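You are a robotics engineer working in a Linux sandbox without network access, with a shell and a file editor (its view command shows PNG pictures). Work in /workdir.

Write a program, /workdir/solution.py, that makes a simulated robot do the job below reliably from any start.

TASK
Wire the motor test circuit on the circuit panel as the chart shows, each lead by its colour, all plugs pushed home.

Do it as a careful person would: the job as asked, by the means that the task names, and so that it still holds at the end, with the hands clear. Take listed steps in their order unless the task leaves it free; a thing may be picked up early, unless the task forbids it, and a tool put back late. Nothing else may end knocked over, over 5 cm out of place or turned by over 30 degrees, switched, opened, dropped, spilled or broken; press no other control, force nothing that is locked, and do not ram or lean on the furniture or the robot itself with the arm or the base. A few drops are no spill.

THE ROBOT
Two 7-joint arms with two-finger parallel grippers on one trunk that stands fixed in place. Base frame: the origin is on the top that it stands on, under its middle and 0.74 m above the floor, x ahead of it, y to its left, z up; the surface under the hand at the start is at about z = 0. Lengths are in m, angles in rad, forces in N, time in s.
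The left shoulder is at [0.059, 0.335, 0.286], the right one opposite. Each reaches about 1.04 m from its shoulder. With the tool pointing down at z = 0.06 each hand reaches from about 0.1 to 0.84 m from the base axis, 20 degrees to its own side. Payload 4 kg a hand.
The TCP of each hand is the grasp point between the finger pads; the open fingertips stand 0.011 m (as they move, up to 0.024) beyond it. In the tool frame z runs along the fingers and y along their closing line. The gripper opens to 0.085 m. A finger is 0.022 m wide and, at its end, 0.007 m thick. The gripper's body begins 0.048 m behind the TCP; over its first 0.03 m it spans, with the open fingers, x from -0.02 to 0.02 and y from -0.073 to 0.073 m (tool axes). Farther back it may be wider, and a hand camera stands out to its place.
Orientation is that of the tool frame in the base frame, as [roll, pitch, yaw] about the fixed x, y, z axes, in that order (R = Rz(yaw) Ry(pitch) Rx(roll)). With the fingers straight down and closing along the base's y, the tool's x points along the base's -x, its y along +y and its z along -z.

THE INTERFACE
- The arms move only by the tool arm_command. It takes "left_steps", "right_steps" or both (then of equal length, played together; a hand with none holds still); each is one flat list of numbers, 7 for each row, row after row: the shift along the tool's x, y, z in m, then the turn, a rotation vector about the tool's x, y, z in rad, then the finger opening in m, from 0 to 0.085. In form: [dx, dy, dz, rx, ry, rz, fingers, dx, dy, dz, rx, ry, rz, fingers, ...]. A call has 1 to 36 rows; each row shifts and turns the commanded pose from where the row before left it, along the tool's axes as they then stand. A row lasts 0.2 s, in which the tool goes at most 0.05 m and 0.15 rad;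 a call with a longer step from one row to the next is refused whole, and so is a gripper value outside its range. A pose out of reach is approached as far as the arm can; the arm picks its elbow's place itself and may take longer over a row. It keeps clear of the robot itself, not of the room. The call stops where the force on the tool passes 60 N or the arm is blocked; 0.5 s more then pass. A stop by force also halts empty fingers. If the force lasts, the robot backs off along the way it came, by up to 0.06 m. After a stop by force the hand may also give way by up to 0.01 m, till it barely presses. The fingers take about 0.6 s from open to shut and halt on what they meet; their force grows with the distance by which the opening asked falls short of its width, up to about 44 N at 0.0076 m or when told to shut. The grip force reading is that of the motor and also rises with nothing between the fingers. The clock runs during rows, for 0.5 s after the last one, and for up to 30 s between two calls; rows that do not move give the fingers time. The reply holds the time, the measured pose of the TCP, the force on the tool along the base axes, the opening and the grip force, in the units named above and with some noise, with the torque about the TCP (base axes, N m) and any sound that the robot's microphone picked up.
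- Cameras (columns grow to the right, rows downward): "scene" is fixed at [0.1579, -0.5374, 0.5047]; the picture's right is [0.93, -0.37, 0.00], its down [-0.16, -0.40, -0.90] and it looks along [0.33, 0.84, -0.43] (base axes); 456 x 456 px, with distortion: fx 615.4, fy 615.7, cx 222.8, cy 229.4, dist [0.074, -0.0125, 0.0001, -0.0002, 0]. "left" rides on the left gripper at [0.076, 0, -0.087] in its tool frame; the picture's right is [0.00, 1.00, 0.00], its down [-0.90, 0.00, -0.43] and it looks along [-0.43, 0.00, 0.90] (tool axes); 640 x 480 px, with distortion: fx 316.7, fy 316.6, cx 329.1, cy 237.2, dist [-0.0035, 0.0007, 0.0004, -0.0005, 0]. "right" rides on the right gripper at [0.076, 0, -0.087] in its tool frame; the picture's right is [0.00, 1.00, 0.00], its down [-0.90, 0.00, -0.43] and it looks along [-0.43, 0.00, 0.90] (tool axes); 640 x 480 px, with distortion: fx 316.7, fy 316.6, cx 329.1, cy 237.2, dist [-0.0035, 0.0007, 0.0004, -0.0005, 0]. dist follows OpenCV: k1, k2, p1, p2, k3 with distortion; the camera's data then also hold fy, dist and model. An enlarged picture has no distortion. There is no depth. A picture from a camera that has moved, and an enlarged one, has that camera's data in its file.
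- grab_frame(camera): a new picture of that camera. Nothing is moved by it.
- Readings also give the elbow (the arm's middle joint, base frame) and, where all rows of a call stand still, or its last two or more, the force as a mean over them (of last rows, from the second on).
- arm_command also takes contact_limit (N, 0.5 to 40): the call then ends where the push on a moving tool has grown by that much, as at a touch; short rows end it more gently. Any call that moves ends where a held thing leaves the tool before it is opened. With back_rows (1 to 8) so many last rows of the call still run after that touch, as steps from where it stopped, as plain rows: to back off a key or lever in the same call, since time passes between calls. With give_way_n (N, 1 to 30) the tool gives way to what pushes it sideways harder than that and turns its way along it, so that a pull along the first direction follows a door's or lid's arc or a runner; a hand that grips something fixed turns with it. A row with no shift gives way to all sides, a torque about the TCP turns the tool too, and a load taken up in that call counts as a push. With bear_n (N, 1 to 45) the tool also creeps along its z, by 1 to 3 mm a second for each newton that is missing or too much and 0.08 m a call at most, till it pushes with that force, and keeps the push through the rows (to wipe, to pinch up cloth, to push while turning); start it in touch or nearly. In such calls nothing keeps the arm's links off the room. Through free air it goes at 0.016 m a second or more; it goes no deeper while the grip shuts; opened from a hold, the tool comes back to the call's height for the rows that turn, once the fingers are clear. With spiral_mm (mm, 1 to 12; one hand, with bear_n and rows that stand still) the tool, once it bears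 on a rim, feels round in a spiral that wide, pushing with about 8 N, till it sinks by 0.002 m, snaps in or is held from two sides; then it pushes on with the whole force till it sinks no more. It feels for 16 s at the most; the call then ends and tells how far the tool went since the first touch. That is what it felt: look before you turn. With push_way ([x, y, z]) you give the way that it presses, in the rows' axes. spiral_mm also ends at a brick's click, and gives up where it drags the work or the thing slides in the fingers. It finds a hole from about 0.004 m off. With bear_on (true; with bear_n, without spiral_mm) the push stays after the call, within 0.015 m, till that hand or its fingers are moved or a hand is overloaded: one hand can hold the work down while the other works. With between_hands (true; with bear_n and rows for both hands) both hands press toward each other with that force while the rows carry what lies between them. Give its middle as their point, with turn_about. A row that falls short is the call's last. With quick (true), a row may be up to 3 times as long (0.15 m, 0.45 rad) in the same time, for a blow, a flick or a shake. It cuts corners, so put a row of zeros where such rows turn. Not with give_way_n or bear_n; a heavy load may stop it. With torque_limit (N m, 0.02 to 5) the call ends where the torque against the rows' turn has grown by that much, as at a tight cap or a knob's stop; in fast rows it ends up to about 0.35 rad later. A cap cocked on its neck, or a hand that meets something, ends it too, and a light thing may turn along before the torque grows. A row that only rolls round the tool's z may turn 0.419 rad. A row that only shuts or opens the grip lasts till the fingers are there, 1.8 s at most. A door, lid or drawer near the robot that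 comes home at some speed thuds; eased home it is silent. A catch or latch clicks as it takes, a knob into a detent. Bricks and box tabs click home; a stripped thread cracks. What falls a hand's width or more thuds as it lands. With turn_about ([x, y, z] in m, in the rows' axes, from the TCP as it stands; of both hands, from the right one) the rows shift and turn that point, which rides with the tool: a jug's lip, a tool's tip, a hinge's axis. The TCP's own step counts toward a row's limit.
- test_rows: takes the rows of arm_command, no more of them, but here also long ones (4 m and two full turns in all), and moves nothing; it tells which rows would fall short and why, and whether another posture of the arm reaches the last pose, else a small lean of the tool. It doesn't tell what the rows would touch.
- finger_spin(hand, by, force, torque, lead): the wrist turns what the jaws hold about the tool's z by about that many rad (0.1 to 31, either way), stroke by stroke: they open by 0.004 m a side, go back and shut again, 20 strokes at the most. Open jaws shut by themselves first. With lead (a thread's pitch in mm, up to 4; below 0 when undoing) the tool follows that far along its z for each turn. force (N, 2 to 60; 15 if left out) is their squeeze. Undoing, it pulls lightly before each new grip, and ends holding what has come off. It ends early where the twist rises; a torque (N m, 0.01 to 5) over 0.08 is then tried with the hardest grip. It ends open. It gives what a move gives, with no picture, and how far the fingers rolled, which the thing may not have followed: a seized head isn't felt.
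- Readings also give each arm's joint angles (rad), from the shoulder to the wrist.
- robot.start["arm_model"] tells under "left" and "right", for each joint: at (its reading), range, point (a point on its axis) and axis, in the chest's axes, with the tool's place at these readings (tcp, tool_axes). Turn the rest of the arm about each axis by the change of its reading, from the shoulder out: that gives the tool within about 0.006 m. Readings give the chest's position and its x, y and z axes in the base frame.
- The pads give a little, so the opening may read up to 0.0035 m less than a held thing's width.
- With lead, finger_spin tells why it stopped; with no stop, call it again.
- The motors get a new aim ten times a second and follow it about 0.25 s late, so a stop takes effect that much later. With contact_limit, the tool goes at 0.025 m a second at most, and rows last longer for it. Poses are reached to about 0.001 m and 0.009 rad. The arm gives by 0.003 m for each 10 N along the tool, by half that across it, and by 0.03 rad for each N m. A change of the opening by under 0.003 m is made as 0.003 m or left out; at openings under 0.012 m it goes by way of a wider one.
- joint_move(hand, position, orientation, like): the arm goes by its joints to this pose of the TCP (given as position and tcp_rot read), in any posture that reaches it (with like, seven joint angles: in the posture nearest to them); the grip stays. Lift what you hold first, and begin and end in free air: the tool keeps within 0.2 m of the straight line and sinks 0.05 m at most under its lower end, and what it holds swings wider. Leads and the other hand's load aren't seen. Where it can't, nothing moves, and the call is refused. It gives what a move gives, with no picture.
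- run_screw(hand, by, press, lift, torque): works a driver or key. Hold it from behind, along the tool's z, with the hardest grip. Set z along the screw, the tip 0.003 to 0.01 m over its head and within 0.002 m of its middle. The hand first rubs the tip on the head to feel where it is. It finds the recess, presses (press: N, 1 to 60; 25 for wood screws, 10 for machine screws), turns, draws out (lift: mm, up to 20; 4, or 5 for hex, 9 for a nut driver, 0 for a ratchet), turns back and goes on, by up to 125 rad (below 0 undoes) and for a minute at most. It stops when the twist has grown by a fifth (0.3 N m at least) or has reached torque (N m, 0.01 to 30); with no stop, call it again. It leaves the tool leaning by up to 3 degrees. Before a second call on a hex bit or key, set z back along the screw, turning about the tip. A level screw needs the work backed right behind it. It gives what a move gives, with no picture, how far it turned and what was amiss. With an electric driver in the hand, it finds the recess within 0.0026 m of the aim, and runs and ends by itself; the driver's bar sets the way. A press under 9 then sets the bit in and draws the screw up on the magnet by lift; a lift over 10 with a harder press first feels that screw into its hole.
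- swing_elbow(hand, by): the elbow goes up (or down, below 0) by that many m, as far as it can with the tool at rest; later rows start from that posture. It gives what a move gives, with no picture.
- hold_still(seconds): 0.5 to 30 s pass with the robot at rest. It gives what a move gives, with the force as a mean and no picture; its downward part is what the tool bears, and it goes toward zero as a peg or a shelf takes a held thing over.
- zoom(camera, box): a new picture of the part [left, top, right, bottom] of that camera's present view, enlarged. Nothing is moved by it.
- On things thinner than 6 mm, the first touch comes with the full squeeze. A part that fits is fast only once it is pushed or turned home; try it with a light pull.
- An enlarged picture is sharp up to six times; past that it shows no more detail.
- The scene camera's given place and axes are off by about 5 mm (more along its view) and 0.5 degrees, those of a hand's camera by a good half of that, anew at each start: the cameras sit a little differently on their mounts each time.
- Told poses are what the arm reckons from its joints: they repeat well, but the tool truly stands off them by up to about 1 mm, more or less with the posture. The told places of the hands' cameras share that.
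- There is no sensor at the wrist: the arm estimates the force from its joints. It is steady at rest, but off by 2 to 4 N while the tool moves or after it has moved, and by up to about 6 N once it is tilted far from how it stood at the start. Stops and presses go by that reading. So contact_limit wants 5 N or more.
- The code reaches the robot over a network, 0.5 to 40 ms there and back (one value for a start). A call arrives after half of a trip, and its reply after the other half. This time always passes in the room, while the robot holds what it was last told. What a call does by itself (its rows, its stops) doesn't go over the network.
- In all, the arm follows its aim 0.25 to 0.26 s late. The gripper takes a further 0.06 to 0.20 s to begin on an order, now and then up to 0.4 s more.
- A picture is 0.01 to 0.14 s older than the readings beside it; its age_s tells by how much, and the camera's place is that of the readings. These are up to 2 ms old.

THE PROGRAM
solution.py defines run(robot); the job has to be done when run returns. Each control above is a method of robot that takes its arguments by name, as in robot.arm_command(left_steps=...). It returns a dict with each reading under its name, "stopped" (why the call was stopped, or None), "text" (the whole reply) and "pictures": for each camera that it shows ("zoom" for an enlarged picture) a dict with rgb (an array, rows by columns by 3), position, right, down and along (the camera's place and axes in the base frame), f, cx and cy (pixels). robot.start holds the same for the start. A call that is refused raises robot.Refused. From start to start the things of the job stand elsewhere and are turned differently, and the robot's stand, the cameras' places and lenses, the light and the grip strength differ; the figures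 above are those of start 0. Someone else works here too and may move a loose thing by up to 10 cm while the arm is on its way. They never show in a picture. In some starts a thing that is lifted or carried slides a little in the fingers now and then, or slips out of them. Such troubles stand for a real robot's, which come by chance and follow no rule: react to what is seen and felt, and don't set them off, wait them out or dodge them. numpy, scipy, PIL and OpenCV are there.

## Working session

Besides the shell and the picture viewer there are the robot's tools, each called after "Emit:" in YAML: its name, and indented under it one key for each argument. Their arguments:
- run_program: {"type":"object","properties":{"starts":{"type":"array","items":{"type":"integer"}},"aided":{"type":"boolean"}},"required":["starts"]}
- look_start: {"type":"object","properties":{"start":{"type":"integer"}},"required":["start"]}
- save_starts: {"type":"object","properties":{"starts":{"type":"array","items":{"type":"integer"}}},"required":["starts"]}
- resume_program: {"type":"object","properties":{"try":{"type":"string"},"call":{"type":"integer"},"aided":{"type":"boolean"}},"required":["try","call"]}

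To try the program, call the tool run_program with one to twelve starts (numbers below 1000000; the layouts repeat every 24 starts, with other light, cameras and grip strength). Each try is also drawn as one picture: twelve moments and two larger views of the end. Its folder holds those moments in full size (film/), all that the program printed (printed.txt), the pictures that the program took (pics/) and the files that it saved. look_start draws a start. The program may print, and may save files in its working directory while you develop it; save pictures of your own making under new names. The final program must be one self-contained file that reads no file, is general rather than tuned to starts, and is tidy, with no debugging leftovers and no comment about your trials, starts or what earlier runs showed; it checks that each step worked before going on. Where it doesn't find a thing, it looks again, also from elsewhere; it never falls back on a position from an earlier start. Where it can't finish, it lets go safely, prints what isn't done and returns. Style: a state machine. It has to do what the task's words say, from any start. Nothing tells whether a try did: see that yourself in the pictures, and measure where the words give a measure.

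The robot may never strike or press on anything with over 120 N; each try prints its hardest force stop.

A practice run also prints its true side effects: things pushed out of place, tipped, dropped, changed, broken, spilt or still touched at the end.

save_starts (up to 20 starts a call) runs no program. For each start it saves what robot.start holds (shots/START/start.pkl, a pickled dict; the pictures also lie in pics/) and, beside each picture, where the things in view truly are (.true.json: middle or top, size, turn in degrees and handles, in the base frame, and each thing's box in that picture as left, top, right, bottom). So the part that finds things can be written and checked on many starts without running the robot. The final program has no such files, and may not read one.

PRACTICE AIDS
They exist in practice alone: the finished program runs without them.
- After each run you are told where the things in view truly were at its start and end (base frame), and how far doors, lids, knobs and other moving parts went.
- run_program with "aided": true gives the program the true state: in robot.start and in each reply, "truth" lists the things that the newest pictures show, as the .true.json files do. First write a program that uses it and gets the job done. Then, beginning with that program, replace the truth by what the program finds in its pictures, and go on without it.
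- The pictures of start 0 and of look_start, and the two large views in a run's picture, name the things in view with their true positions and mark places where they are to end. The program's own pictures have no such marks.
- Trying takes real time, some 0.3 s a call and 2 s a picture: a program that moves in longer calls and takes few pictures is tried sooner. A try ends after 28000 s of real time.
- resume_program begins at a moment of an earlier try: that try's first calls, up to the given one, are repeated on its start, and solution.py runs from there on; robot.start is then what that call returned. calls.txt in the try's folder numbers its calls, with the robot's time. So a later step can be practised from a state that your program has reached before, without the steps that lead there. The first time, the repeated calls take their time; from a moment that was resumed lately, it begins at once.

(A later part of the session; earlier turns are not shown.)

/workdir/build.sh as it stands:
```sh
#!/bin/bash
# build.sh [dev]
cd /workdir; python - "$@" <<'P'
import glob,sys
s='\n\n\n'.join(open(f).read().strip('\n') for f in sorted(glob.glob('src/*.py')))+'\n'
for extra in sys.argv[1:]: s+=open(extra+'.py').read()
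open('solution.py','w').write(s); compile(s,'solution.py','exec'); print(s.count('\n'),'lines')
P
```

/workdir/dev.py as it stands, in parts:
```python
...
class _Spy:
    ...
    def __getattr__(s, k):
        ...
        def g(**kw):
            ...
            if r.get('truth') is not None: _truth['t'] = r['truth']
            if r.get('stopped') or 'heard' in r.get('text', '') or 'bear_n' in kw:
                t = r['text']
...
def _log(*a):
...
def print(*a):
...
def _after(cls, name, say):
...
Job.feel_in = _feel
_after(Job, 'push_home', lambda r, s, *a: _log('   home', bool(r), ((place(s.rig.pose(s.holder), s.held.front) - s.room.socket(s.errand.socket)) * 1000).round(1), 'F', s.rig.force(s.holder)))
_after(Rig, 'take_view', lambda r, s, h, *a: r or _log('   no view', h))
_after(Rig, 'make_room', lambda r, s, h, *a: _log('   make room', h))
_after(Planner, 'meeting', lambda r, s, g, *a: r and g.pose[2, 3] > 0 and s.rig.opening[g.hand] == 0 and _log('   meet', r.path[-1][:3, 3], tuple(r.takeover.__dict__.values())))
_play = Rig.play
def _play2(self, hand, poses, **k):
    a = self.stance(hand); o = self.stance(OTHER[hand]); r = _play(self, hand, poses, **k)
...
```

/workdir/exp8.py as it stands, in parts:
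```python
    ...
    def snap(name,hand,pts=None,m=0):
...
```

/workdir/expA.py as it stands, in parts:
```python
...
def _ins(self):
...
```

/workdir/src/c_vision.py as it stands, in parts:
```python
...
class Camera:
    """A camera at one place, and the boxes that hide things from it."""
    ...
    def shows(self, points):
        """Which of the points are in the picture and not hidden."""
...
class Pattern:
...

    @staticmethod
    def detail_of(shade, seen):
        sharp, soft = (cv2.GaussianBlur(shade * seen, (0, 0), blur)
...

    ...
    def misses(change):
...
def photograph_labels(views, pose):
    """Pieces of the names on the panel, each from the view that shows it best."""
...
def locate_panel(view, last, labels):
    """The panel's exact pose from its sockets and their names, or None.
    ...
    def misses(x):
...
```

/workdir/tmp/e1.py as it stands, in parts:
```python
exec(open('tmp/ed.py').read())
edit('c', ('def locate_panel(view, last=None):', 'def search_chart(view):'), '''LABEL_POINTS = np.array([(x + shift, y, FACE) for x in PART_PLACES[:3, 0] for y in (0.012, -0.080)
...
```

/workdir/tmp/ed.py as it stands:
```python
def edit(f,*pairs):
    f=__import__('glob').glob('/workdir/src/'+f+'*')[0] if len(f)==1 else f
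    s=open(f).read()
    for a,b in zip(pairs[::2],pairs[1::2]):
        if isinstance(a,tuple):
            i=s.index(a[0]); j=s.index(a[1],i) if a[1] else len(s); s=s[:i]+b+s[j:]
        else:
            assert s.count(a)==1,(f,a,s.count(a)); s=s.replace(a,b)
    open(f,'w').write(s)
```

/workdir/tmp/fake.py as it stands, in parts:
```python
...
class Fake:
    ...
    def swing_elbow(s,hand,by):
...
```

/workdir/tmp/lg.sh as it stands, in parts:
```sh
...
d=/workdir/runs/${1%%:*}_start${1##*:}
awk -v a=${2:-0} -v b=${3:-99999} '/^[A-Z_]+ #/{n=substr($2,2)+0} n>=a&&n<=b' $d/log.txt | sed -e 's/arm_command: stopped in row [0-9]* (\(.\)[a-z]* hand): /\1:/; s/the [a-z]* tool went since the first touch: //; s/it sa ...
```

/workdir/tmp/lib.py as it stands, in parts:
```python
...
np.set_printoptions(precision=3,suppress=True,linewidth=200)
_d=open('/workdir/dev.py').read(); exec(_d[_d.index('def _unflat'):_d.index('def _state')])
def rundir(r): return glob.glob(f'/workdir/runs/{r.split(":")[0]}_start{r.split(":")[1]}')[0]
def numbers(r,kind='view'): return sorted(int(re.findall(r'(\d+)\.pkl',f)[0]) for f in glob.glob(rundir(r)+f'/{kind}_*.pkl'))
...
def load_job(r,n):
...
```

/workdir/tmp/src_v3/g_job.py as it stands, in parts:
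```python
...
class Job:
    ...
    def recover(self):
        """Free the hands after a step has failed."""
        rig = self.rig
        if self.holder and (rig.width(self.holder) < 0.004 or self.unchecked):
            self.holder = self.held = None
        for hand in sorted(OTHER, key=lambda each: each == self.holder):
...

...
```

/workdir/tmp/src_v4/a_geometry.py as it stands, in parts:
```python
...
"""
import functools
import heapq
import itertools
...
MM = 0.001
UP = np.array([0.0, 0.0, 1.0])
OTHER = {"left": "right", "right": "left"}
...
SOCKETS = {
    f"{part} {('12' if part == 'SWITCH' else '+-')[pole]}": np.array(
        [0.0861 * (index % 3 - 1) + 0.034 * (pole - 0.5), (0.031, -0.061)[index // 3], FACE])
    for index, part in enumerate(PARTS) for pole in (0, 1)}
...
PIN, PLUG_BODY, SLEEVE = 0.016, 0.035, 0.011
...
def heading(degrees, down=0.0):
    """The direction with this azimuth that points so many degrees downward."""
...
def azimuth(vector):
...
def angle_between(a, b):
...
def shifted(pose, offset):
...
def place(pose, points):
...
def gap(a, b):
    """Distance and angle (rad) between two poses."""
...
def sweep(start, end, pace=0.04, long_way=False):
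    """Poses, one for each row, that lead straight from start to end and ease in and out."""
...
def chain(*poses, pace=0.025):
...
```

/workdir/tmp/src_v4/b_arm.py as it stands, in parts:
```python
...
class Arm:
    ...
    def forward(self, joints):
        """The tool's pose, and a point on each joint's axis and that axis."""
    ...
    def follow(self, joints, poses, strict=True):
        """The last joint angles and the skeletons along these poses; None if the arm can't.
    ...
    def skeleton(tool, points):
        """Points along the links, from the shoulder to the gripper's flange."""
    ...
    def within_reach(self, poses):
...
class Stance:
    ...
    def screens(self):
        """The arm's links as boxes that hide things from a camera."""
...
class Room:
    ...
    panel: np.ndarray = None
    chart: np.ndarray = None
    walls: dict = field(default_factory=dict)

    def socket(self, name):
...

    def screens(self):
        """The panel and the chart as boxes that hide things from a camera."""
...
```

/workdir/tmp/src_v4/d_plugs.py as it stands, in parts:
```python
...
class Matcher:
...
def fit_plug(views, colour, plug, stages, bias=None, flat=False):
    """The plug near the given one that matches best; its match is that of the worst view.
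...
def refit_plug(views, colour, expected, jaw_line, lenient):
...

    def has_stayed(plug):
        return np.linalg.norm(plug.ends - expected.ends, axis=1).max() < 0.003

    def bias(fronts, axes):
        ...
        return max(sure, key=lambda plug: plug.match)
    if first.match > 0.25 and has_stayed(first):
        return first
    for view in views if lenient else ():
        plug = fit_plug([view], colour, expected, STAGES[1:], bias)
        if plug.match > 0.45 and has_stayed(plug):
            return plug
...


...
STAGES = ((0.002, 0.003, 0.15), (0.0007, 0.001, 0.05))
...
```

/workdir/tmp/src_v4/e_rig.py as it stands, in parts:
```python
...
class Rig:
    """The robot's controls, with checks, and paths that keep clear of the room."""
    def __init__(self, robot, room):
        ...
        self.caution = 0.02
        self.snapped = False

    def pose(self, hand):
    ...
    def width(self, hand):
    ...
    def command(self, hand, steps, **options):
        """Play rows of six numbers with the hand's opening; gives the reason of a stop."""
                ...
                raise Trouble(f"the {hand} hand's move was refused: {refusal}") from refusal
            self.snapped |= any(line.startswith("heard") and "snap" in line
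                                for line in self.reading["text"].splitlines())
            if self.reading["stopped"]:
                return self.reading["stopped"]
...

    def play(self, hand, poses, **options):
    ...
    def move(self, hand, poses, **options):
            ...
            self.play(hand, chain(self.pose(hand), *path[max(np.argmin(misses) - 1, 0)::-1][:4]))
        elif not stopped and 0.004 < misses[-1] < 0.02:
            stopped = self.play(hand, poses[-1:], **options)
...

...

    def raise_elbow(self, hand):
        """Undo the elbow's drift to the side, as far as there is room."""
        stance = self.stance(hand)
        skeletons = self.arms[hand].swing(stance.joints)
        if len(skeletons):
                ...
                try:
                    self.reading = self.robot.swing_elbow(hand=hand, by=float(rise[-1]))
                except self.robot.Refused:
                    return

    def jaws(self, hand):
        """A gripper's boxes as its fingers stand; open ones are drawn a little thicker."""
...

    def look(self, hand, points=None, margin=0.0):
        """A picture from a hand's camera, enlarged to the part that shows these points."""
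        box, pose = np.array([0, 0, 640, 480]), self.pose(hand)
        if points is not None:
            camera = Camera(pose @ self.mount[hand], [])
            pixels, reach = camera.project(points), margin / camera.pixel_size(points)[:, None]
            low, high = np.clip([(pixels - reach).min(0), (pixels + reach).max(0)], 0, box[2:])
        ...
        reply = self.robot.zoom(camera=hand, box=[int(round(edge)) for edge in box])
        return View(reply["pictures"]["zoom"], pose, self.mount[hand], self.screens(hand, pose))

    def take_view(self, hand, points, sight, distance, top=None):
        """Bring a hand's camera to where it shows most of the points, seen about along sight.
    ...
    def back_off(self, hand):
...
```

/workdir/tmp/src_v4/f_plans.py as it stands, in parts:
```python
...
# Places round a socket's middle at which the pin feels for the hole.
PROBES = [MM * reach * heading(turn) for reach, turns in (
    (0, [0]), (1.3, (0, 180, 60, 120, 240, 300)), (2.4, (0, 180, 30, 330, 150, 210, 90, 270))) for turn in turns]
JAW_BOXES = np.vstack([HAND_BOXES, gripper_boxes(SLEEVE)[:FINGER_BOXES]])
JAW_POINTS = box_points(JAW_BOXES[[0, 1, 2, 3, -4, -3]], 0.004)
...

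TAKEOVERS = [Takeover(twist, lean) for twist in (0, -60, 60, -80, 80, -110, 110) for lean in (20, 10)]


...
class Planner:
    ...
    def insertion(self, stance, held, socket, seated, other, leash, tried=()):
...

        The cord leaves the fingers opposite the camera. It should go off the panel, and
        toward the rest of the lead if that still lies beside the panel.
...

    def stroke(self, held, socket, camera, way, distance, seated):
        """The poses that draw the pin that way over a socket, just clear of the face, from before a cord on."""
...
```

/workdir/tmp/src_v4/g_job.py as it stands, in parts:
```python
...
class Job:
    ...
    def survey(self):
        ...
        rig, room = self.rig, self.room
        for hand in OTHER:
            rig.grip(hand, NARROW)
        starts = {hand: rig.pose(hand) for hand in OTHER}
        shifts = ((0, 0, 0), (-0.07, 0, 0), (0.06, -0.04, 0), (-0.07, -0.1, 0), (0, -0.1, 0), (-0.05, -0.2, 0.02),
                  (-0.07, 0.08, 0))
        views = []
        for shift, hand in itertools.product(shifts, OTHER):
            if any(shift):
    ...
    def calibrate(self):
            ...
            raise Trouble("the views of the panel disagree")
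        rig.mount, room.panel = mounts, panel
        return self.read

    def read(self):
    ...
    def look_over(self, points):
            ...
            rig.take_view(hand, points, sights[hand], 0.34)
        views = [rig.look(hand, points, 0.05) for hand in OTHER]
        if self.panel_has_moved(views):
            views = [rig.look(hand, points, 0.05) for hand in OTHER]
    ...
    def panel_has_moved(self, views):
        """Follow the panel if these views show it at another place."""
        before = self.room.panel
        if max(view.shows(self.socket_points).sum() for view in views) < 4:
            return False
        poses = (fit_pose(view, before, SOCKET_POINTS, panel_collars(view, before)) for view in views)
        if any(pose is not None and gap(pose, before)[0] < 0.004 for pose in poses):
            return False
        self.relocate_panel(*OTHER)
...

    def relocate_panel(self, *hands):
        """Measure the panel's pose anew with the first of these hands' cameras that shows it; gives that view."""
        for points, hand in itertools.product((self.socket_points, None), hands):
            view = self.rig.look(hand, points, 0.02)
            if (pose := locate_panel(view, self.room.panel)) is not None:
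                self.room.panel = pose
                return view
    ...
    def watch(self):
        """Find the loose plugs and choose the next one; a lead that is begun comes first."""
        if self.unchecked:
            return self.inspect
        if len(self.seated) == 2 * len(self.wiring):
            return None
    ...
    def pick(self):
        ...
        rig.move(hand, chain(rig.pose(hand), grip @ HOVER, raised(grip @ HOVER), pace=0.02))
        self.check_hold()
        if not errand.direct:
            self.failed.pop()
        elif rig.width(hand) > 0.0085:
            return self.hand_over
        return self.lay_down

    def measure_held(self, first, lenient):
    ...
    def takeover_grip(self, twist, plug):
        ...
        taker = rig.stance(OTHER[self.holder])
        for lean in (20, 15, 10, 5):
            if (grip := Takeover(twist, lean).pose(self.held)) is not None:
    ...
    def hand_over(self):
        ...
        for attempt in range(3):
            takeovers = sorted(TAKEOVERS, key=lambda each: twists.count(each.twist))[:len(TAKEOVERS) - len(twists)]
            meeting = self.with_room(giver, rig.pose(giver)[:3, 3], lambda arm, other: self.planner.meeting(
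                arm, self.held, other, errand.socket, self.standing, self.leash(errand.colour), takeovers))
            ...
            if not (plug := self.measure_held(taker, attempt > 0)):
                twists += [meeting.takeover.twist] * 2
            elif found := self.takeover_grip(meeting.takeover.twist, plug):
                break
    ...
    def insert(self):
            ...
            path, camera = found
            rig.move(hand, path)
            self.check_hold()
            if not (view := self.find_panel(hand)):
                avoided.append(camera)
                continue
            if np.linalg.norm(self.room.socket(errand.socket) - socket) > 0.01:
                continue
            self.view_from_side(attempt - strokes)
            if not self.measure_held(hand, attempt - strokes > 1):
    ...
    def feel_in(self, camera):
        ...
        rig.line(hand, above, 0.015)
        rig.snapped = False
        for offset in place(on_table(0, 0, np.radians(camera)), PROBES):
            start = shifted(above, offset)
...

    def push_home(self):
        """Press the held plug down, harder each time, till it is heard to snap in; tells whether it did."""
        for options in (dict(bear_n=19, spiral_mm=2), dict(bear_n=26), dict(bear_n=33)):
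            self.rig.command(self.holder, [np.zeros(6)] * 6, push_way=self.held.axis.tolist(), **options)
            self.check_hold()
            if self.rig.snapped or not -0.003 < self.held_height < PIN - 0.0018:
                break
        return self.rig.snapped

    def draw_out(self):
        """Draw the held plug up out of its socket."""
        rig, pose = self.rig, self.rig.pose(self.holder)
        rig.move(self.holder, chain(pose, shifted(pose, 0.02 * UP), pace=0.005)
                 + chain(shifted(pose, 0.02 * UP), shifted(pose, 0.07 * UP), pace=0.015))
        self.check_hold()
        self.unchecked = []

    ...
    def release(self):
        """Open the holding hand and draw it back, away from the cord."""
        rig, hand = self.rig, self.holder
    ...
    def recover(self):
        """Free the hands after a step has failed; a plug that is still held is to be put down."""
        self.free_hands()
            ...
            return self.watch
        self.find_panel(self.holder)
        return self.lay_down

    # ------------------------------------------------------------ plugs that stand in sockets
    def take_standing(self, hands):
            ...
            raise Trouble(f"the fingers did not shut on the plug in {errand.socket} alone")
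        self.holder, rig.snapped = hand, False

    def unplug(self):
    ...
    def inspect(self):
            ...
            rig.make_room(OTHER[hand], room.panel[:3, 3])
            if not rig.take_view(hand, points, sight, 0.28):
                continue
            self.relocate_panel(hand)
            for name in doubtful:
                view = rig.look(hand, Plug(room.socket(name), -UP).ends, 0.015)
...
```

View /workdir/tmp/a.png

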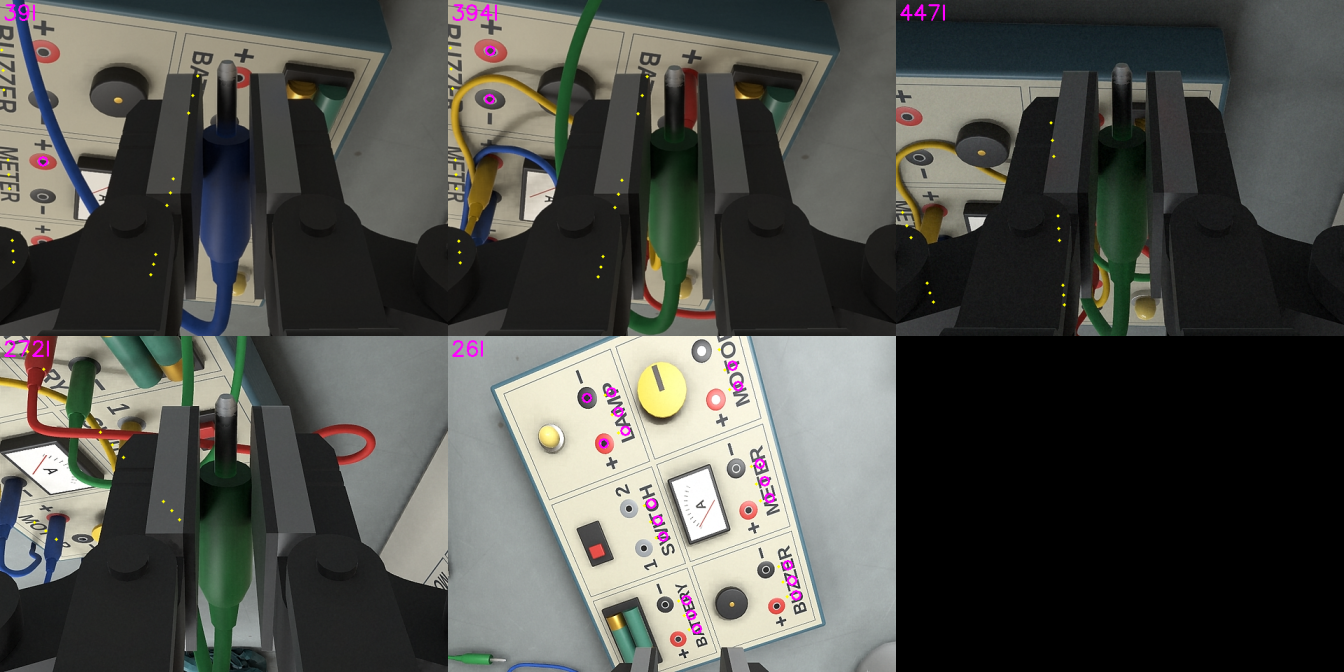

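```bash
cd /workdir; export OMP_NUM_THREADS=1 OPENBLAS_NUM_THREADS=1; cat > tmp/e2.py <<'P'
exec(open('tmp/ed.py').read())
edit('b', '''    chart: np.ndarray = None
''', '''    chart: np.ndarray = None
    labels: list = None
''',
'''    @staticmethod
    def is_flipped(joints):''', '''    def unrolled(self, joints):
        """The joint angles that hold the tool as these do with the upper arm not rolled round, or None."""
        seed = np.r_[joints[0] - joints[2], joints[1] * np.cos(joints[2]), 0, joints[3:]]
        seed = np.clip(seed, self.low + 0.1, self.high - 0.1)
        followed = self.follow(seed, sweep(self.forward(seed)[0], self.forward(joints)[0], 0.02), strict=False)
        return followed[0] if followed and abs(followed[0][2]) < 0.9 else None

    @staticmethod
    def is_flipped(joints):''')
edit('d', '''    if first.match > 0.25 and has_stayed(first):
        return first
''', '''    if first.match > 0.25 and has_stayed(first):
        return first
    if first.match > 0.12 and has_stayed(first, 0.006) and fit_plug(views[:1], colour, first, STAGES[1:]).match > 0.65:
        return first
''', '''    def has_stayed(plug):
        return np.linalg.norm(plug.ends - expected.ends, axis=1).max() < 0.003
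''', '''    def has_stayed(plug, within=0.003):
        return np.linalg.norm(plug.ends - expected.ends, axis=1).max() < within
''')
edit('e', '''        self.snapped = False
''', '''        self.heard = set()
''', '''            self.snapped |= any(line.startswith("heard") and "snap" in line
                                for line in self.reading["text"].splitlines())
''', '''            self.heard.update(word for line in self.reading["text"].splitlines() if line.startswith("heard")
                              for word in ("snap", "pop") if word in line)
''', '''        elif not stopped and 0.004 < misses[-1] < 0.02:''', '''        elif not stopped and 0.004 < misses[-1] < 0.03:''',
'''    def raise_elbow(self, hand):
        """Undo the elbow's drift to the side, as far as there is room."""
        stance = self.stance(hand)
''', '''    def unroll(self, hand):
        """Bring back the shoulder of an empty hand's arm if it has rolled round toward its stops."""
        stance, other, arm = self.stance(hand), self.stance(OTHER[hand]), self.arms[hand]
        if abs(stance.joints[2]) < 1.3 or not self.opening[hand] or (joints := arm.unrolled(stance.joints)) is None:
            return
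        way = [arm.forward(each)[:2] for each in np.linspace(stance.joints, joints, 24)]
        if (self.clearance([tool for tool, _ in way], other, 0.13).min() > 0
                and self.link_clearance(np.array([arm.skeleton(*each) for each in way]), other).min() > 0):
            with contextlib.suppress(self.robot.Refused):
                self.reading = self.robot.joint_move(hand=hand, position=self.reading[f"{hand}_position"],
                                                     orientation=self.reading[f"{hand}_tcp_rot"], like=joints.tolist())

    def raise_elbow(self, hand):
        """Undo the elbow's drift to the side, as far as there is room."""
        self.unroll(hand)
        stance = self.stance(hand)
''', '''                try:
                    self.reading = self.robot.swing_elbow(hand=hand, by=float(rise[-1]))
                except self.robot.Refused:
                    return
''', '''                with contextlib.suppress(self.robot.Refused):
                    self.reading = self.robot.swing_elbow(hand=hand, by=float(rise[-1]))
''')
edit('a', 'import functools\n', 'import contextlib\nimport functools\n')
edit('f', '''PROBES = [MM * reach * heading(turn) for reach, turns in (
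    (0, [0]), (1.3, (0, 180, 60, 120, 240, 300)), (2.4, (0, 180, 30, 330, 150, 210, 90, 270))) for turn in turns]
''', '''PROBES = [MM * reach * heading(turn)
          for reach, turns in ((0, [0]), (1.3, (0, 180, 240, 120, 60, 300)), (2.4, (180, 0))) for turn in turns]
''', '''TAKEOVERS = [Takeover(twist, lean) for twist in (0, -60, 60, -80, 80, -110, 110) for lean in (20, 10)]
''', '''TAKEOVERS, STRAIGHT_TAKEOVERS = ([Takeover(twist, lean) for twist in (0, -60, 60, -80, 80, -110, 110) for lean in leans]
                                 for leans in ((20, 10), (4,)))


def winding(poses, anchor):
    """By how many degrees a held cord, which leaves opposite the camera, is wound round the hand after these poses."""
    turns = [(azimuth(pose[:3, 3] - anchor) - azimuth(pose[:3, 0]) + 180) % 360 - 180 for pose in poses]
    return abs(np.degrees(np.unwrap(np.radians(turns))[-1]))
''', ('''        The cord leaves the fingers opposite the camera. It should go off''', '    def stroke('),
'''        The cord leaves the fingers opposite the camera. It should go off the panel, toward the
        rest of the lead if that still lies beside the panel, and not wind round the hand.
        """
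        def cost(camera):
            top = self.upright(held, socket, 0.075, camera)
            return (abs(camera - best) + 20 * (round(camera - best) % 30 > 0)
                    + 3 * (max(winding([top], leash[0]) - 95, 0) if leash else 0)
                    + 500 * sum(angle_between(heading(camera), heading(old)) < 45 for old in tried))

        outward = (0 if leash else -1, np.sign(SOCKETS[socket][1]), 0)
        best, wound = azimuth(-self.room.panel[:3, :3] @ outward), None
        for camera in sorted(best + np.arange(-165, 181, 15), key=cost):
            top, home = (self.upright(held, socket, height, camera) for height in (0.075, 0))
            if not self.rig.arms[stance.hand].within_reach(home) or plug_clearance([home], seated) < 0.002:
                continue
            found = self.rig.route(stance, top, other, leash)
            if found and self.rig.trace(found[1], chain(top, home, home @ HOVER), other):
                if not leash or winding([stance.pose, *found[0]], leash[0]) < 185:
                    return found[0], camera
                wound = wound or (found[0], camera)
        return wound

''')
edit('g', '''        rig.mount, room.panel = mounts, panel
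''', '''        rig.mount, room.panel = mounts, panel
        room.labels = photograph_labels([view for _, view, _ in sightings], panel)
''', ('''        views = [rig.look(hand, points, 0.05) for hand in OTHER]
        if self.panel_has_moved(views):''', '    def relocate_panel('), '''        for hand in OTHER:
            rig.unroll(hand)
        before = self.room.panel
        self.relocate_panel(*sorted(OTHER, key=lambda hand: -rig.camera(hand).shows(self.socket_points).sum()))
        return [rig.look(hand, points, 0.05) for hand in OTHER]

''', '''        before = self.room.panel
''', '', '''        for points, hand in itertools.product((self.socket_points, None), hands):
            view = self.rig.look(hand, points, 0.02)
            if (pose := locate_panel(view, self.room.panel)) is not None:
''', '''        hands = [hand for hand in hands if self.rig.camera(hand).shows(self.socket_points).sum() > 1]
        for points, hand in itertools.product((self.socket_points, None), hands):
            view = self.rig.look(hand, points, 0.03)
            if (pose := locate_panel(view, self.room.panel, self.room.labels)) is not None:
''', '''        if self.unchecked:
            return self.inspect
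''', '''        if "pop" in self.rig.heard:
            self.unchecked = sorted({*self.unchecked, *self.seated})
            self.rig.heard.remove("pop")
        if self.unchecked:
            return self.inspect
''', '''        if not errand.direct:
            self.failed.pop()
        elif rig.width(hand) > 0.0085:
            return self.hand_over
        return self.lay_down
''', '''        return self.hand_over if errand.direct and rig.width(hand) > 0.0085 else self.lay_down
''', '''            takeovers = sorted(TAKEOVERS, key=lambda each: twists.count(each.twist))[:len(TAKEOVERS) - len(twists)]
''', '''            takeovers = [each for each in TAKEOVERS + STRAIGHT_TAKEOVERS if each.twist not in twists]
''', '''                twists += [meeting.takeover.twist] * 2
''', '''                twists.append(meeting.takeover.twist)
''', '''        for lean in (20, 15, 10, 5):''', '''        for lean in (20, 15, 10, 4):''',
'''        rig.snapped = False
        for offset''', '''        for offset''',
('    def push_home(self):', '    def draw_out('), '''    def push_home(self):
        """Press the held plug down, harder each time, till it is heard to snap in; tells whether it did.

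        The hand gives way sideways, so that the pin does not jam.
        """
        rig, still, way = self.rig, [np.zeros(6)] * 8, self.held.axis.tolist()
        rig.heard.discard("snap")
        for force in (16, 21, 26, 32):
            rig.command(self.holder, still, bear_n=force, push_way=way, give_way_n=2)
            self.check_hold()
            if "snap" in rig.heard or not -0.005 < self.held_height < PIN - 0.0018:
                break
        rig.command(self.holder, still, bear_n=2, push_way=way)
        return "snap" in rig.heard

''', '''        self.check_hold()
        self.unchecked = []

    def let_stand''', '''        self.check_hold()
        self.unchecked = []
        rig.heard.discard("pop")

    def let_stand''', '''        """Open the holding hand and draw it back, away from the cord."""''', '''        """Open the holding hand and draw it back, away from the cord and up out of its reach."""''',
'''            rig.move(hand, path)
        rig.back_off(hand)

    def lay_down''', '''            rig.move(hand, path)
        rig.back_off(hand)
        pose = rig.pose(hand)
        path = sweep(pose, shifted(pose, max(0.23 - pose[2, 3], 0.01) * UP), 0.025)
        if rig.trace(rig.stance(hand), path, rig.stance(OTHER[hand])):
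            rig.play(hand, path)

    def lay_down''', '''        self.find_panel(self.holder)
        return self.lay_down
''', '''        before = self.room.panel
        self.find_panel(self.holder)
        if gap(self.room.panel, before)[0] > 0.02:
            self.errand.layings = 2
        return self.lay_down
''', '''        """Free the hands after a step has failed; a plug that is still held is to be put down."""''',
'''        """Free the hands after a step has failed.

        A plug that is still held is to be put down; on the spot, if the panel has been drawn along.
        """''', '''        self.holder, rig.snapped = hand, False
''', '''        self.holder = hand
''', '''            if not rig.take_view(hand, points, sight, 0.28):
                continue
            self.relocate_panel(hand)
''', '''            if not rig.take_view(hand, points, sight, 0.28) or not self.relocate_panel(hand):
                continue
''')
edit('e', '''    def look(self, hand, points=None, margin=0.0):''', '''    def camera(self, hand):
        pose = self.pose(hand)
        return Camera(pose @ self.mount[hand], self.screens(hand, pose))

    def look(self, hand, points=None, margin=0.0):''', '''        box, pose = np.array([0, 0, 640, 480]), self.pose(hand)
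        if points is not None:
            camera = Camera(pose @ self.mount[hand], [])
''', '''        box, camera = np.array([0, 0, 640, 480]), self.camera(hand)
        if points is not None:
''', '''pose, self.mount[hand], self.screens(hand, pose))

    def take_view''', '''self.pose(hand), self.mount[hand], camera.screens)

    def take_view''')
P
python tmp/e2.py; grep -n "snapped" src/*.py dev.py; sed -n 1,16p src/a_geometry.py; grep -n -A22 "def look_over" src/g_job.py; python tmp/t31.py 021:21@37 | cut -c1-200; python - <<'P'
exec(open('/workdir/tmp/lib.py').read())
for r in ('021:23','021:22','015:4'):
  for n in numbers(r,'state')[5:60:4]:
    job=load_job(r,n); rig=job.rig
    for h in OTHER:
        st=rig.stance(h); arm=rig.arms[h]
        if abs(st.joints[2])>1.3 and rig.opening[h] and st.pose[2,3]>0.19:
            j=arm.unrolled(st.joints)
            if j is None: print(r,n,h,st.joints,None); continue
            way=[arm.forward(e)[:2] for e in np.linspace(st.joints,j,24)]; o=rig.stance(OTHER[h])
            print(r,n,h,st.joints.round(1),j.round(1),'dev %.2f'%max(gap(t,st.pose)[0] for t,_ in way),'%.3f %.3f'%(rig.clearance([t for t,_ in way],o,0.13).min(),rig.link_clearance(np.array([arm.skeleton(*e) for e in way]),o).min()))
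P
```

```text
src/g_job.py:651:        A plug that has snapped in counts as home unless it is seen to stand high or to be gone.
"""Wire the motor test circuit as the chart shows.

A plug lies flat but has to go in upright, so one hand picks it up by the front of
its sleeve, and the other takes it over from behind and pushes it into its socket.
"""
import contextlib
import functools
import heapq
import itertools
from dataclasses import dataclass, field

import cv2
import numpy as np
from scipy.optimize import least_squares
from scipy.spatial.distance import cdist
from scipy.spatial.transform import Rotation
177:    def look_over(self, points):
178-        """Views of these points from both hands."""
179-        rig = self.rig
180-        sights = {"right": heading(75, 48), "left": heading(-60, 80)}
181-        for hand in OTHER:
182-            rig.raise_elbow(hand)
183-        stuck = [hand for hand in OTHER if not rig.take_view(hand, points, sights[hand], 0.38)]
184-        for hand in stuck:
185-            rig.take_view(hand, points, sights[hand], 0.34)
186-        for hand in OTHER:
187-            rig.unroll(hand)
188-        self.relocate_panel(*sorted(OTHER, key=lambda hand: -rig.camera(hand).shows(self.socket_points).sum()))
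189-        return [rig.look(hand, points, 0.05) for hand in OTHER]
190-
191-    def relocate_panel(self, *hands):
192-        """Measure the panel's pose anew with the first of these hands' cameras that shows it; gives that view."""
193-        hands = [hand for hand in hands if self.rig.camera(hand).shows(self.socket_points).sum() > 1]
194-        for points, hand in itertools.product((self.socket_points, None), hands):
195-            view = self.rig.look(hand, points, 0.03)
196-            if (pose := locate_panel(view, self.room.panel, self.room.labels)) is not None:
197-                self.room.panel = pose
198-                return view
199-        return None
021:21@37 Pinch(hand='left', side=-1, lean=20, roll=8, skew=0, bite=0.007)
 held [ 3.3  0.  24.2] [-0.94 -0.    0.34] takeovers ok []
  False {} 0.0 s
  joints [-0.579  0.251 -0.403  2.244  0.133  1.042  0.347] [ 0.723  0.086 -0.007  2.079  0.005  0.979  0.843] [ 0.28  -0.133  0.22 ]
021:23 64 left [-2.4 -0.8 -2.3  2.1 -1.3  1.7 -0.5] [ 0.3  0.6  0.   2.1 -1.2  1.2 -0.7] dev 0.23 0.005 -0.029
021:23 87 left [-2.8 -0.8 -2.6  1.6 -0.7  1.9  1.7] [ 0.1  0.7  0.   1.6 -0.6  1.7  1.4] dev 0.25 0.003 -0.069
021:23 132 left [-1.7 -0.  -2.3  2.4 -1.4  0.4 -2.1] [ 0.6 -0.  -0.1  2.5 -1.5  0.3 -2.1] dev 0.01 0.026 0.009
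021:23 152 left [-2.4 -0.1 -2.4  2.  -0.6  1.1 -1.2] [ 0.1  0.1 -0.1  2.1 -0.5  1.  -1.4] dev 0.04 0.033 0.003
021:23 200 left [-2.7 -0.6 -2.2  2.4 -1.3  1.5 -0.1] [-0.2  0.4 -0.   2.4 -1.3  1.  -0.2] dev 0.14 0.022 -0.042
021:23 221 left [-2.6 -0.6 -2.5  1.5 -0.7  1.7  1.7] [ 0.2  0.5  0.   1.5 -0.5  1.5  1.4] dev 0.22 0.014 -0.041
021:23 298 left [-2.1 -0.2 -2.4  1.9 -0.4  1.1 -1.6] [ 0.3  0.1 -0.1  2.  -0.3  1.  -1.8] dev 0.05 0.015 0.006
021:23 353 left [-2.4 -0.2 -2.4  1.6 -0.6  1.6 -1.5] [ 0.2  0.1 -0.1  1.7 -0.5  1.5 -1.6] dev 0.05 0.149 0.002
021:23 373 left [-2.  -0.3 -2.5  1.5  0.   1.6 -2.1] [ 0.7  0.2 -0.1  1.5  0.2  1.6 -2.3] dev 0.09 0.117 0.004
021:23 373 right [ 2.3 -0.7  1.9  2.2 -0.4  0.6  1.6] [-0.   0.4 -0.1  2.1 -1.1  1.   2.3] dev 0.13 0.074 0.005
021:22 135 left [ 2.2  0.   2.4  1.7  0.2  1.4 -1.4] [-0.2  0.  -0.   1.7  0.2  1.4 -1.5] dev 0.01 0.125 0.028
021:22 160 left [ 2.4 -0.8  2.3  1.7 -0.1  1.5 -1.5] [-0.3  0.6 -0.1  1.7 -0.4  1.6 -1. ] dev 0.17 0.031 -0.025
021:22 220 left [ 2.4 -0.3  2.7  1.3  0.3  1.7 -2.9] [-0.4  0.3  0.   1.3  0.1  1.7 -2.8] dev 0.13 0.117 0.046
021:22 248 left [ 1.9 -0.9  2.   1.7  0.   1.5 -1.3] [-0.6  0.6 -0.   1.6 -0.5  1.6 -0.7] dev 0.19 0.036 0.011
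021:22 287 left [ 2.2  0.   2.4  1.7  0.2  1.4 -1.4] [-0.2  0.  -0.   1.7  0.2  1.4 -1.5] dev 0.01 0.124 0.027
021:22 314 left [ 1.4 -0.7  2.   2.3 -0.4  0.9 -1.3] [-1.   0.4 -0.1  2.3 -0.8  1.2 -0.7] dev 0.07 0.046 0.102
021:22 364 left [ 2.2  0.   2.4  1.8  0.2  1.4 -1.4] [-0.2  0.  -0.   1.7  0.2  1.4 -1.5] dev 0.01 0.125 0.028
021:22 400 left [ 2.  -0.2  2.6  1.9 -0.1  1.2 -1. ] [-0.6  0.2 -0.   1.9 -0.2  1.2 -0.9] dev 0.05 0.019 0.070
015:4 58 left [-2.2 -0.6 -2.1  2.4 -1.3  1.6 -0.5] [ 0.2  0.4 -0.   2.4 -1.3  1.  -0.7] dev 0.15 0.044 -0.014
015:4 74 left [-1.9 -0.3 -2.2  1.4 -0.1  1.6 -2. ] [ 0.6  0.3 -0.1  1.5  0.2  1.6 -2.3] dev 0.10 0.035 0.003
015:4 116 left [-1.7 -0.5 -1.9  1.4 -0.2  1.7 -1.8] [ 0.6  0.3 -0.2  1.4  0.2  1.6 -2.3] dev 0.12 0.036 0.005
015:4 160 left [-1.8 -0.4 -2.   1.4 -0.1  1.6 -1.9] [ 0.6  0.3 -0.1  1.4  0.2  1.6 -2.3] dev 0.11 0.034 0.004
015:4 175 left [-2.4 -0.2 -2.4  1.5 -0.2  1.6  2.1] [ 0.1  0.1 -0.1  1.5 -0.1  1.6  1.9] dev 0.06 0.093 -0.004
015:4 204 left [-1.9 -0.8 -1.9  2.1 -1.4  1.8 -1.8] [ 0.4  0.5 -0.   2.1 -1.2  1.  -2. ] dev 0.23 0.005 -0.006
015:4 243 left [-1.9 -0.3 -2.4  1.4 -0.   1.6 -2. ] [ 0.7  0.3 -0.1  1.4  0.2  1.6 -2.3] dev 0.10 0.035 0.001
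```

```bash
cd /workdir; export OMP_NUM_THREADS=1 OPENBLAS_NUM_THREADS=1; python - <<'P'
exec(open('tmp/ed.py').read())
edit('e','''        if (self.clearance([tool for tool, _ in way], other, 0.13).min() > 0
''','''        tools = [tool for tool, _ in way]
        if (max(gap(tool, stance.pose)[0] for tool in tools) < 0.15 and self.clearance(tools, other, 0.13).min() > 0
''')
edit('/workdir/dev.py',"_after(Rig, 'make_room'","""_unroll = Rig.unroll
def _unroll2(self, hand):
    a = self.stance(hand).joints; n = self.robot.n; _unroll(self, hand)
    if self.robot.n > n: _log('   unroll', hand, a.round(1), self.stance(hand).joints.round(1))
Rig.unroll = _unroll2
_after(Rig, 'make_room'""", "if r.get('stopped') or 'heard' in r.get('text', '') or 'bear_n' in kw:", "if r.get('stopped') or 'heard' in r.get('text', ''):",
"_after(Job, 'push_home', lambda r, s, *a: _log('   home', bool(r), ((place(s.rig.pose(s.holder), s.held.front) - s.room.socket(s.errand.socket)) * 1000).round(1), 'F', s.rig.force(s.holder)))",
"""_ph = Job.push_home
def _ph2(s):
    n = s.rig.robot.n; r = _ph(s)
    _log('   home', bool(r), 'n%d' % (s.rig.robot.n - n - 1), ((place(s.rig.pose(s.holder), s.held.front) - s.room.socket(s.errand.socket)) * 1000).round(1), 'F', s.rig.force(s.holder)); return r
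Job.push_home = _ph2""",
"""def _play2(self, hand, poses, **k):""","""_ins = Planner.insertion
def _ins2(self, stance, held, socket, seated, other, leash, tried=None):
    r = _ins(self, stance, held, socket, seated, other, leash, tried or ())
    if r and leash and tried is not None: _log('   wind %.0f' % winding([stance.pose, *r[0]], leash[0]))
    return r
Planner.insertion = _ins2
def _play2(self, hand, poses, **k):""")
s=open('tmp/lg.sh').read().replace("s/#[0-9]* .:sank .*snap.*/snap/;","s/#[0-9]* arm_command: \\[.heard: snap.\\]/snap/; s/#[0-9]* .:sank .*snap.*/snap/;"); open('tmp/lg.sh','w').write(s)
exec(open('/workdir/tmp/lib.py').read())
job=load_job('021:21',37); print([(t.twist,t.lean) for t in STRAIGHT_TAKEOVERS if t.pose(job.held) is not None])
m=job.planner.meeting(job.rig.stance('left'),job.held,job.rig.stance('right'),job.errand.socket,[],None,STRAIGHT_TAKEOVERS); print(m and m.takeover)
P
./build.sh dev
```

```text
[]
None
2424 lines
```

Emit:
run_program:
  starts: [37,47]
  aided: true

```text
start 37: the program ran to its end; ended at 700 s after 391 calls; force stops 0; side effects: none; picture: runs/024_start37/film.png
truly, at the start (base frame, m): red patch lead middle [0.443, 0.606, 0.002]; red plug middle [0.344, 0.656, 0.006], turned -108.0 degrees; red plug middle [0.333, 0.624, 0.006], turned -108.0 degrees; yellow patch lead middle [0.364, 0.496, 0.002]; yellow plug middle [0.257, 0.508, 0.006], turned -86.0 degrees; yellow plug middle [0.259, 0.474, 0.006], turned -86.0 degrees; blue patch lead middle [0.551, 0.508, 0.002]; blue plug middle [0.442, 0.49, 0.006], turned -72.0 degrees; blue plug middle [0.453, 0.458, 0.006], turned -72.0 degrees; green patch lead middle [0.443, 0.428, 0.002]; green plug middle [0.335, 0.455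, 0.006], turned -93.0 degrees; green plug middle [0.333, 0.422, 0.006], turned -93.0 degrees; wiring chart middle [0.55, 0.11, 0.133], turned -93.0 degrees; circuit panel middle [0.277, 0.194, 0.028], turned -70.0 degrees
truly, at the end (base frame, m): red patch lead middle [0.309, 0.241, 0.076]; red plug middle [0.312, 0.189, 0.05], turned -88.0 degrees; red plug middle [0.271, 0.301, 0.05], turned -32.0 degrees; yellow patch lead middle [0.308, 0.223, 0.072]; yellow plug middle [0.214, 0.189, 0.05], turned -175.0 degrees; yellow plug middle [0.3, 0.221, 0.05], turned -117.0 degrees; blue patch lead middle [0.247, 0.134, 0.066]; blue plug middle [0.225, 0.157, 0.05], turned 96.0 degrees; blue plug middle [0.243, 0.108, 0.05], turned -129.0 degrees; green patch lead middle [0.279, 0.147, 0.07]; green plug middle [0.254, 0.077, 0.05], turned 15.0 degrees; green plug middle [0.282, 0.269, 0.05], turned -57.0 degrees; circuit panel middle [0.277, 0.194, 0.028], turned -70.0 degrees; wiring chart middle [0.55, 0.11, 0.133], turned -93.0 degrees
insert: the yellow plug did not go into METER +
done: all plugs are home
t=700 calls=391

start 47: the program ran to its end; ended at 1070 s after 549 calls; force stops 0; side effects: none; picture: runs/024_start47/film.png
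truly, at the start (base frame, m): red patch lead middle [0.403, 0.389, 0.002]; red plug middle [0.3, 0.349, 0.006], turned -60.0 degrees; red plug middle [0.317, 0.32, 0.006], turned -60.0 degrees; yellow patch lead middle [0.436, 0.254, 0.002]; yellow plug middle [0.326, 0.263, 0.006], turned -86.0 degrees; yellow plug middle [0.328, 0.229, 0.006], turned -85.0 degrees; blue patch lead middle [0.33, 0.199, 0.002]; blue plug middle [0.219, 0.192, 0.006], turned -78.0 degrees; blue plug middle [0.227, 0.159, 0.006], turned -78.0 degrees; green patch lead middle [0.469, 0.096, 0.002]; green plug middle [0.361, 0.122, 0.006], turned -95.0 degrees; green plug middle [0.359, 0.088, 0.006], turned -95.0 degrees; wiring chart middle [0.547, -0.183, 0.133], turned -91.0 degrees; circuit panel middle [0.261, -0.098, 0.028], turned -88.0 degrees
truly, at the end (base frame, m): red patch lead middle [0.295, -0.075, 0.076]; red plug middle [0.293, -0.114, 0.05], turned -31.0 degrees; red plug middle [0.289, 0.005, 0.051], turned -81.0 degrees; yellow patch lead middle [0.252, -0.037, 0.072]; yellow plug middle [0.2, -0.083, 0.05], turned 98.0 degrees; yellow plug middle [0.292, -0.081, 0.05], turned -45.0 degrees; blue patch lead middle [0.197, -0.089, 0.078]; blue plug middle [0.2, -0.117, 0.05], turned -153.0 degrees; blue plug middle [0.202, -0.169, 0.05], turned -57.0 degrees; green patch lead middle [0.465, 0.094, 0.002]; green plug middle [0.352, 0.103, 0.006], turned -87.0 degrees; green plug middle [0.36, 0.091, 0.006], turned -102.0 degrees; circuit panel middle [0.261, -0.098, 0.028], turned -88.0 degrees; wiring chart middle [0.547, -0.183, 0.133], turned -91.0 degrees; teal t-shirt middle [0.282, -0.707, 0.044], its own corners (two of the hem, then the upper outer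 ends) [[0.274, -0.613, 0.004], [0.301, -0.717, 0.002], [0.153, -0.626, 0.012], [0.342, -0.638, 0.001]], the middle of its top edge [0.25, -0.818, 0.004], 12% lying open
insert: the left hand did not arrive (stopped in row 9 (left hand): the arm was blocked (upper arm on somethin
hand_over: the hands cannot meet
pick: the fingers landed on something
pick: the fingers did not shut on the green plug alone
pick: the fingers landed on something
pick: the fingers landed on something
pick: the fingers landed on something
watch: no plug was found that a hand can take
pick: the fingers landed on something
pick: the fingers landed on something
pick: the fingers landed on something
pick: the fingers landed on something
pick: the fingers landed on something
not done: green plug in BATTERY -, green plug in MOTOR -
t=1070 calls=549
```

```bash
cd /workdir; ls; ls runs | tail -20; wc -l src/*; cat build.sh
```

```text
build.sh
dev.py
exp1.py
exp2.py
exp3.py
exp4.py
exp5.py
exp6.py
exp7.py
exp8.py
expA.py
lib0.py
pics
resume.py
runs
shots
solution.py
src
start0
tmp
015_start4
015_start8
016_start15
017_start11
018_start11
019_start11
020_start8
021_start12
021_start13
021_start16
021_start17
021_start18
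021_start20
021_start21
021_start22
021_start23
022_start13
023_start13
024_start37
024_start47
   183 src/a_geometry.py
   197 src/b_arm.py
   358 src/c_vision.py
   276 src/d_plugs.py
   296 src/e_rig.py
   261 src/f_plans.py
   708 src/g_job.py
  2279 total
#!/bin/bash
# build.sh [dev]
cd /workdir; python - "$@" <<'P'
import glob,sys
s='\n\n\n'.join(open(f).read().strip('\n') for f in sorted(glob.glob('src/*.py')))+'\n'
for extra in sys.argv[1:]: s+=open(extra+'.py').read()
open('solution.py','w').write(s); compile(s,'solution.py','exec'); print(s.count('\n'),'lines')
P
```

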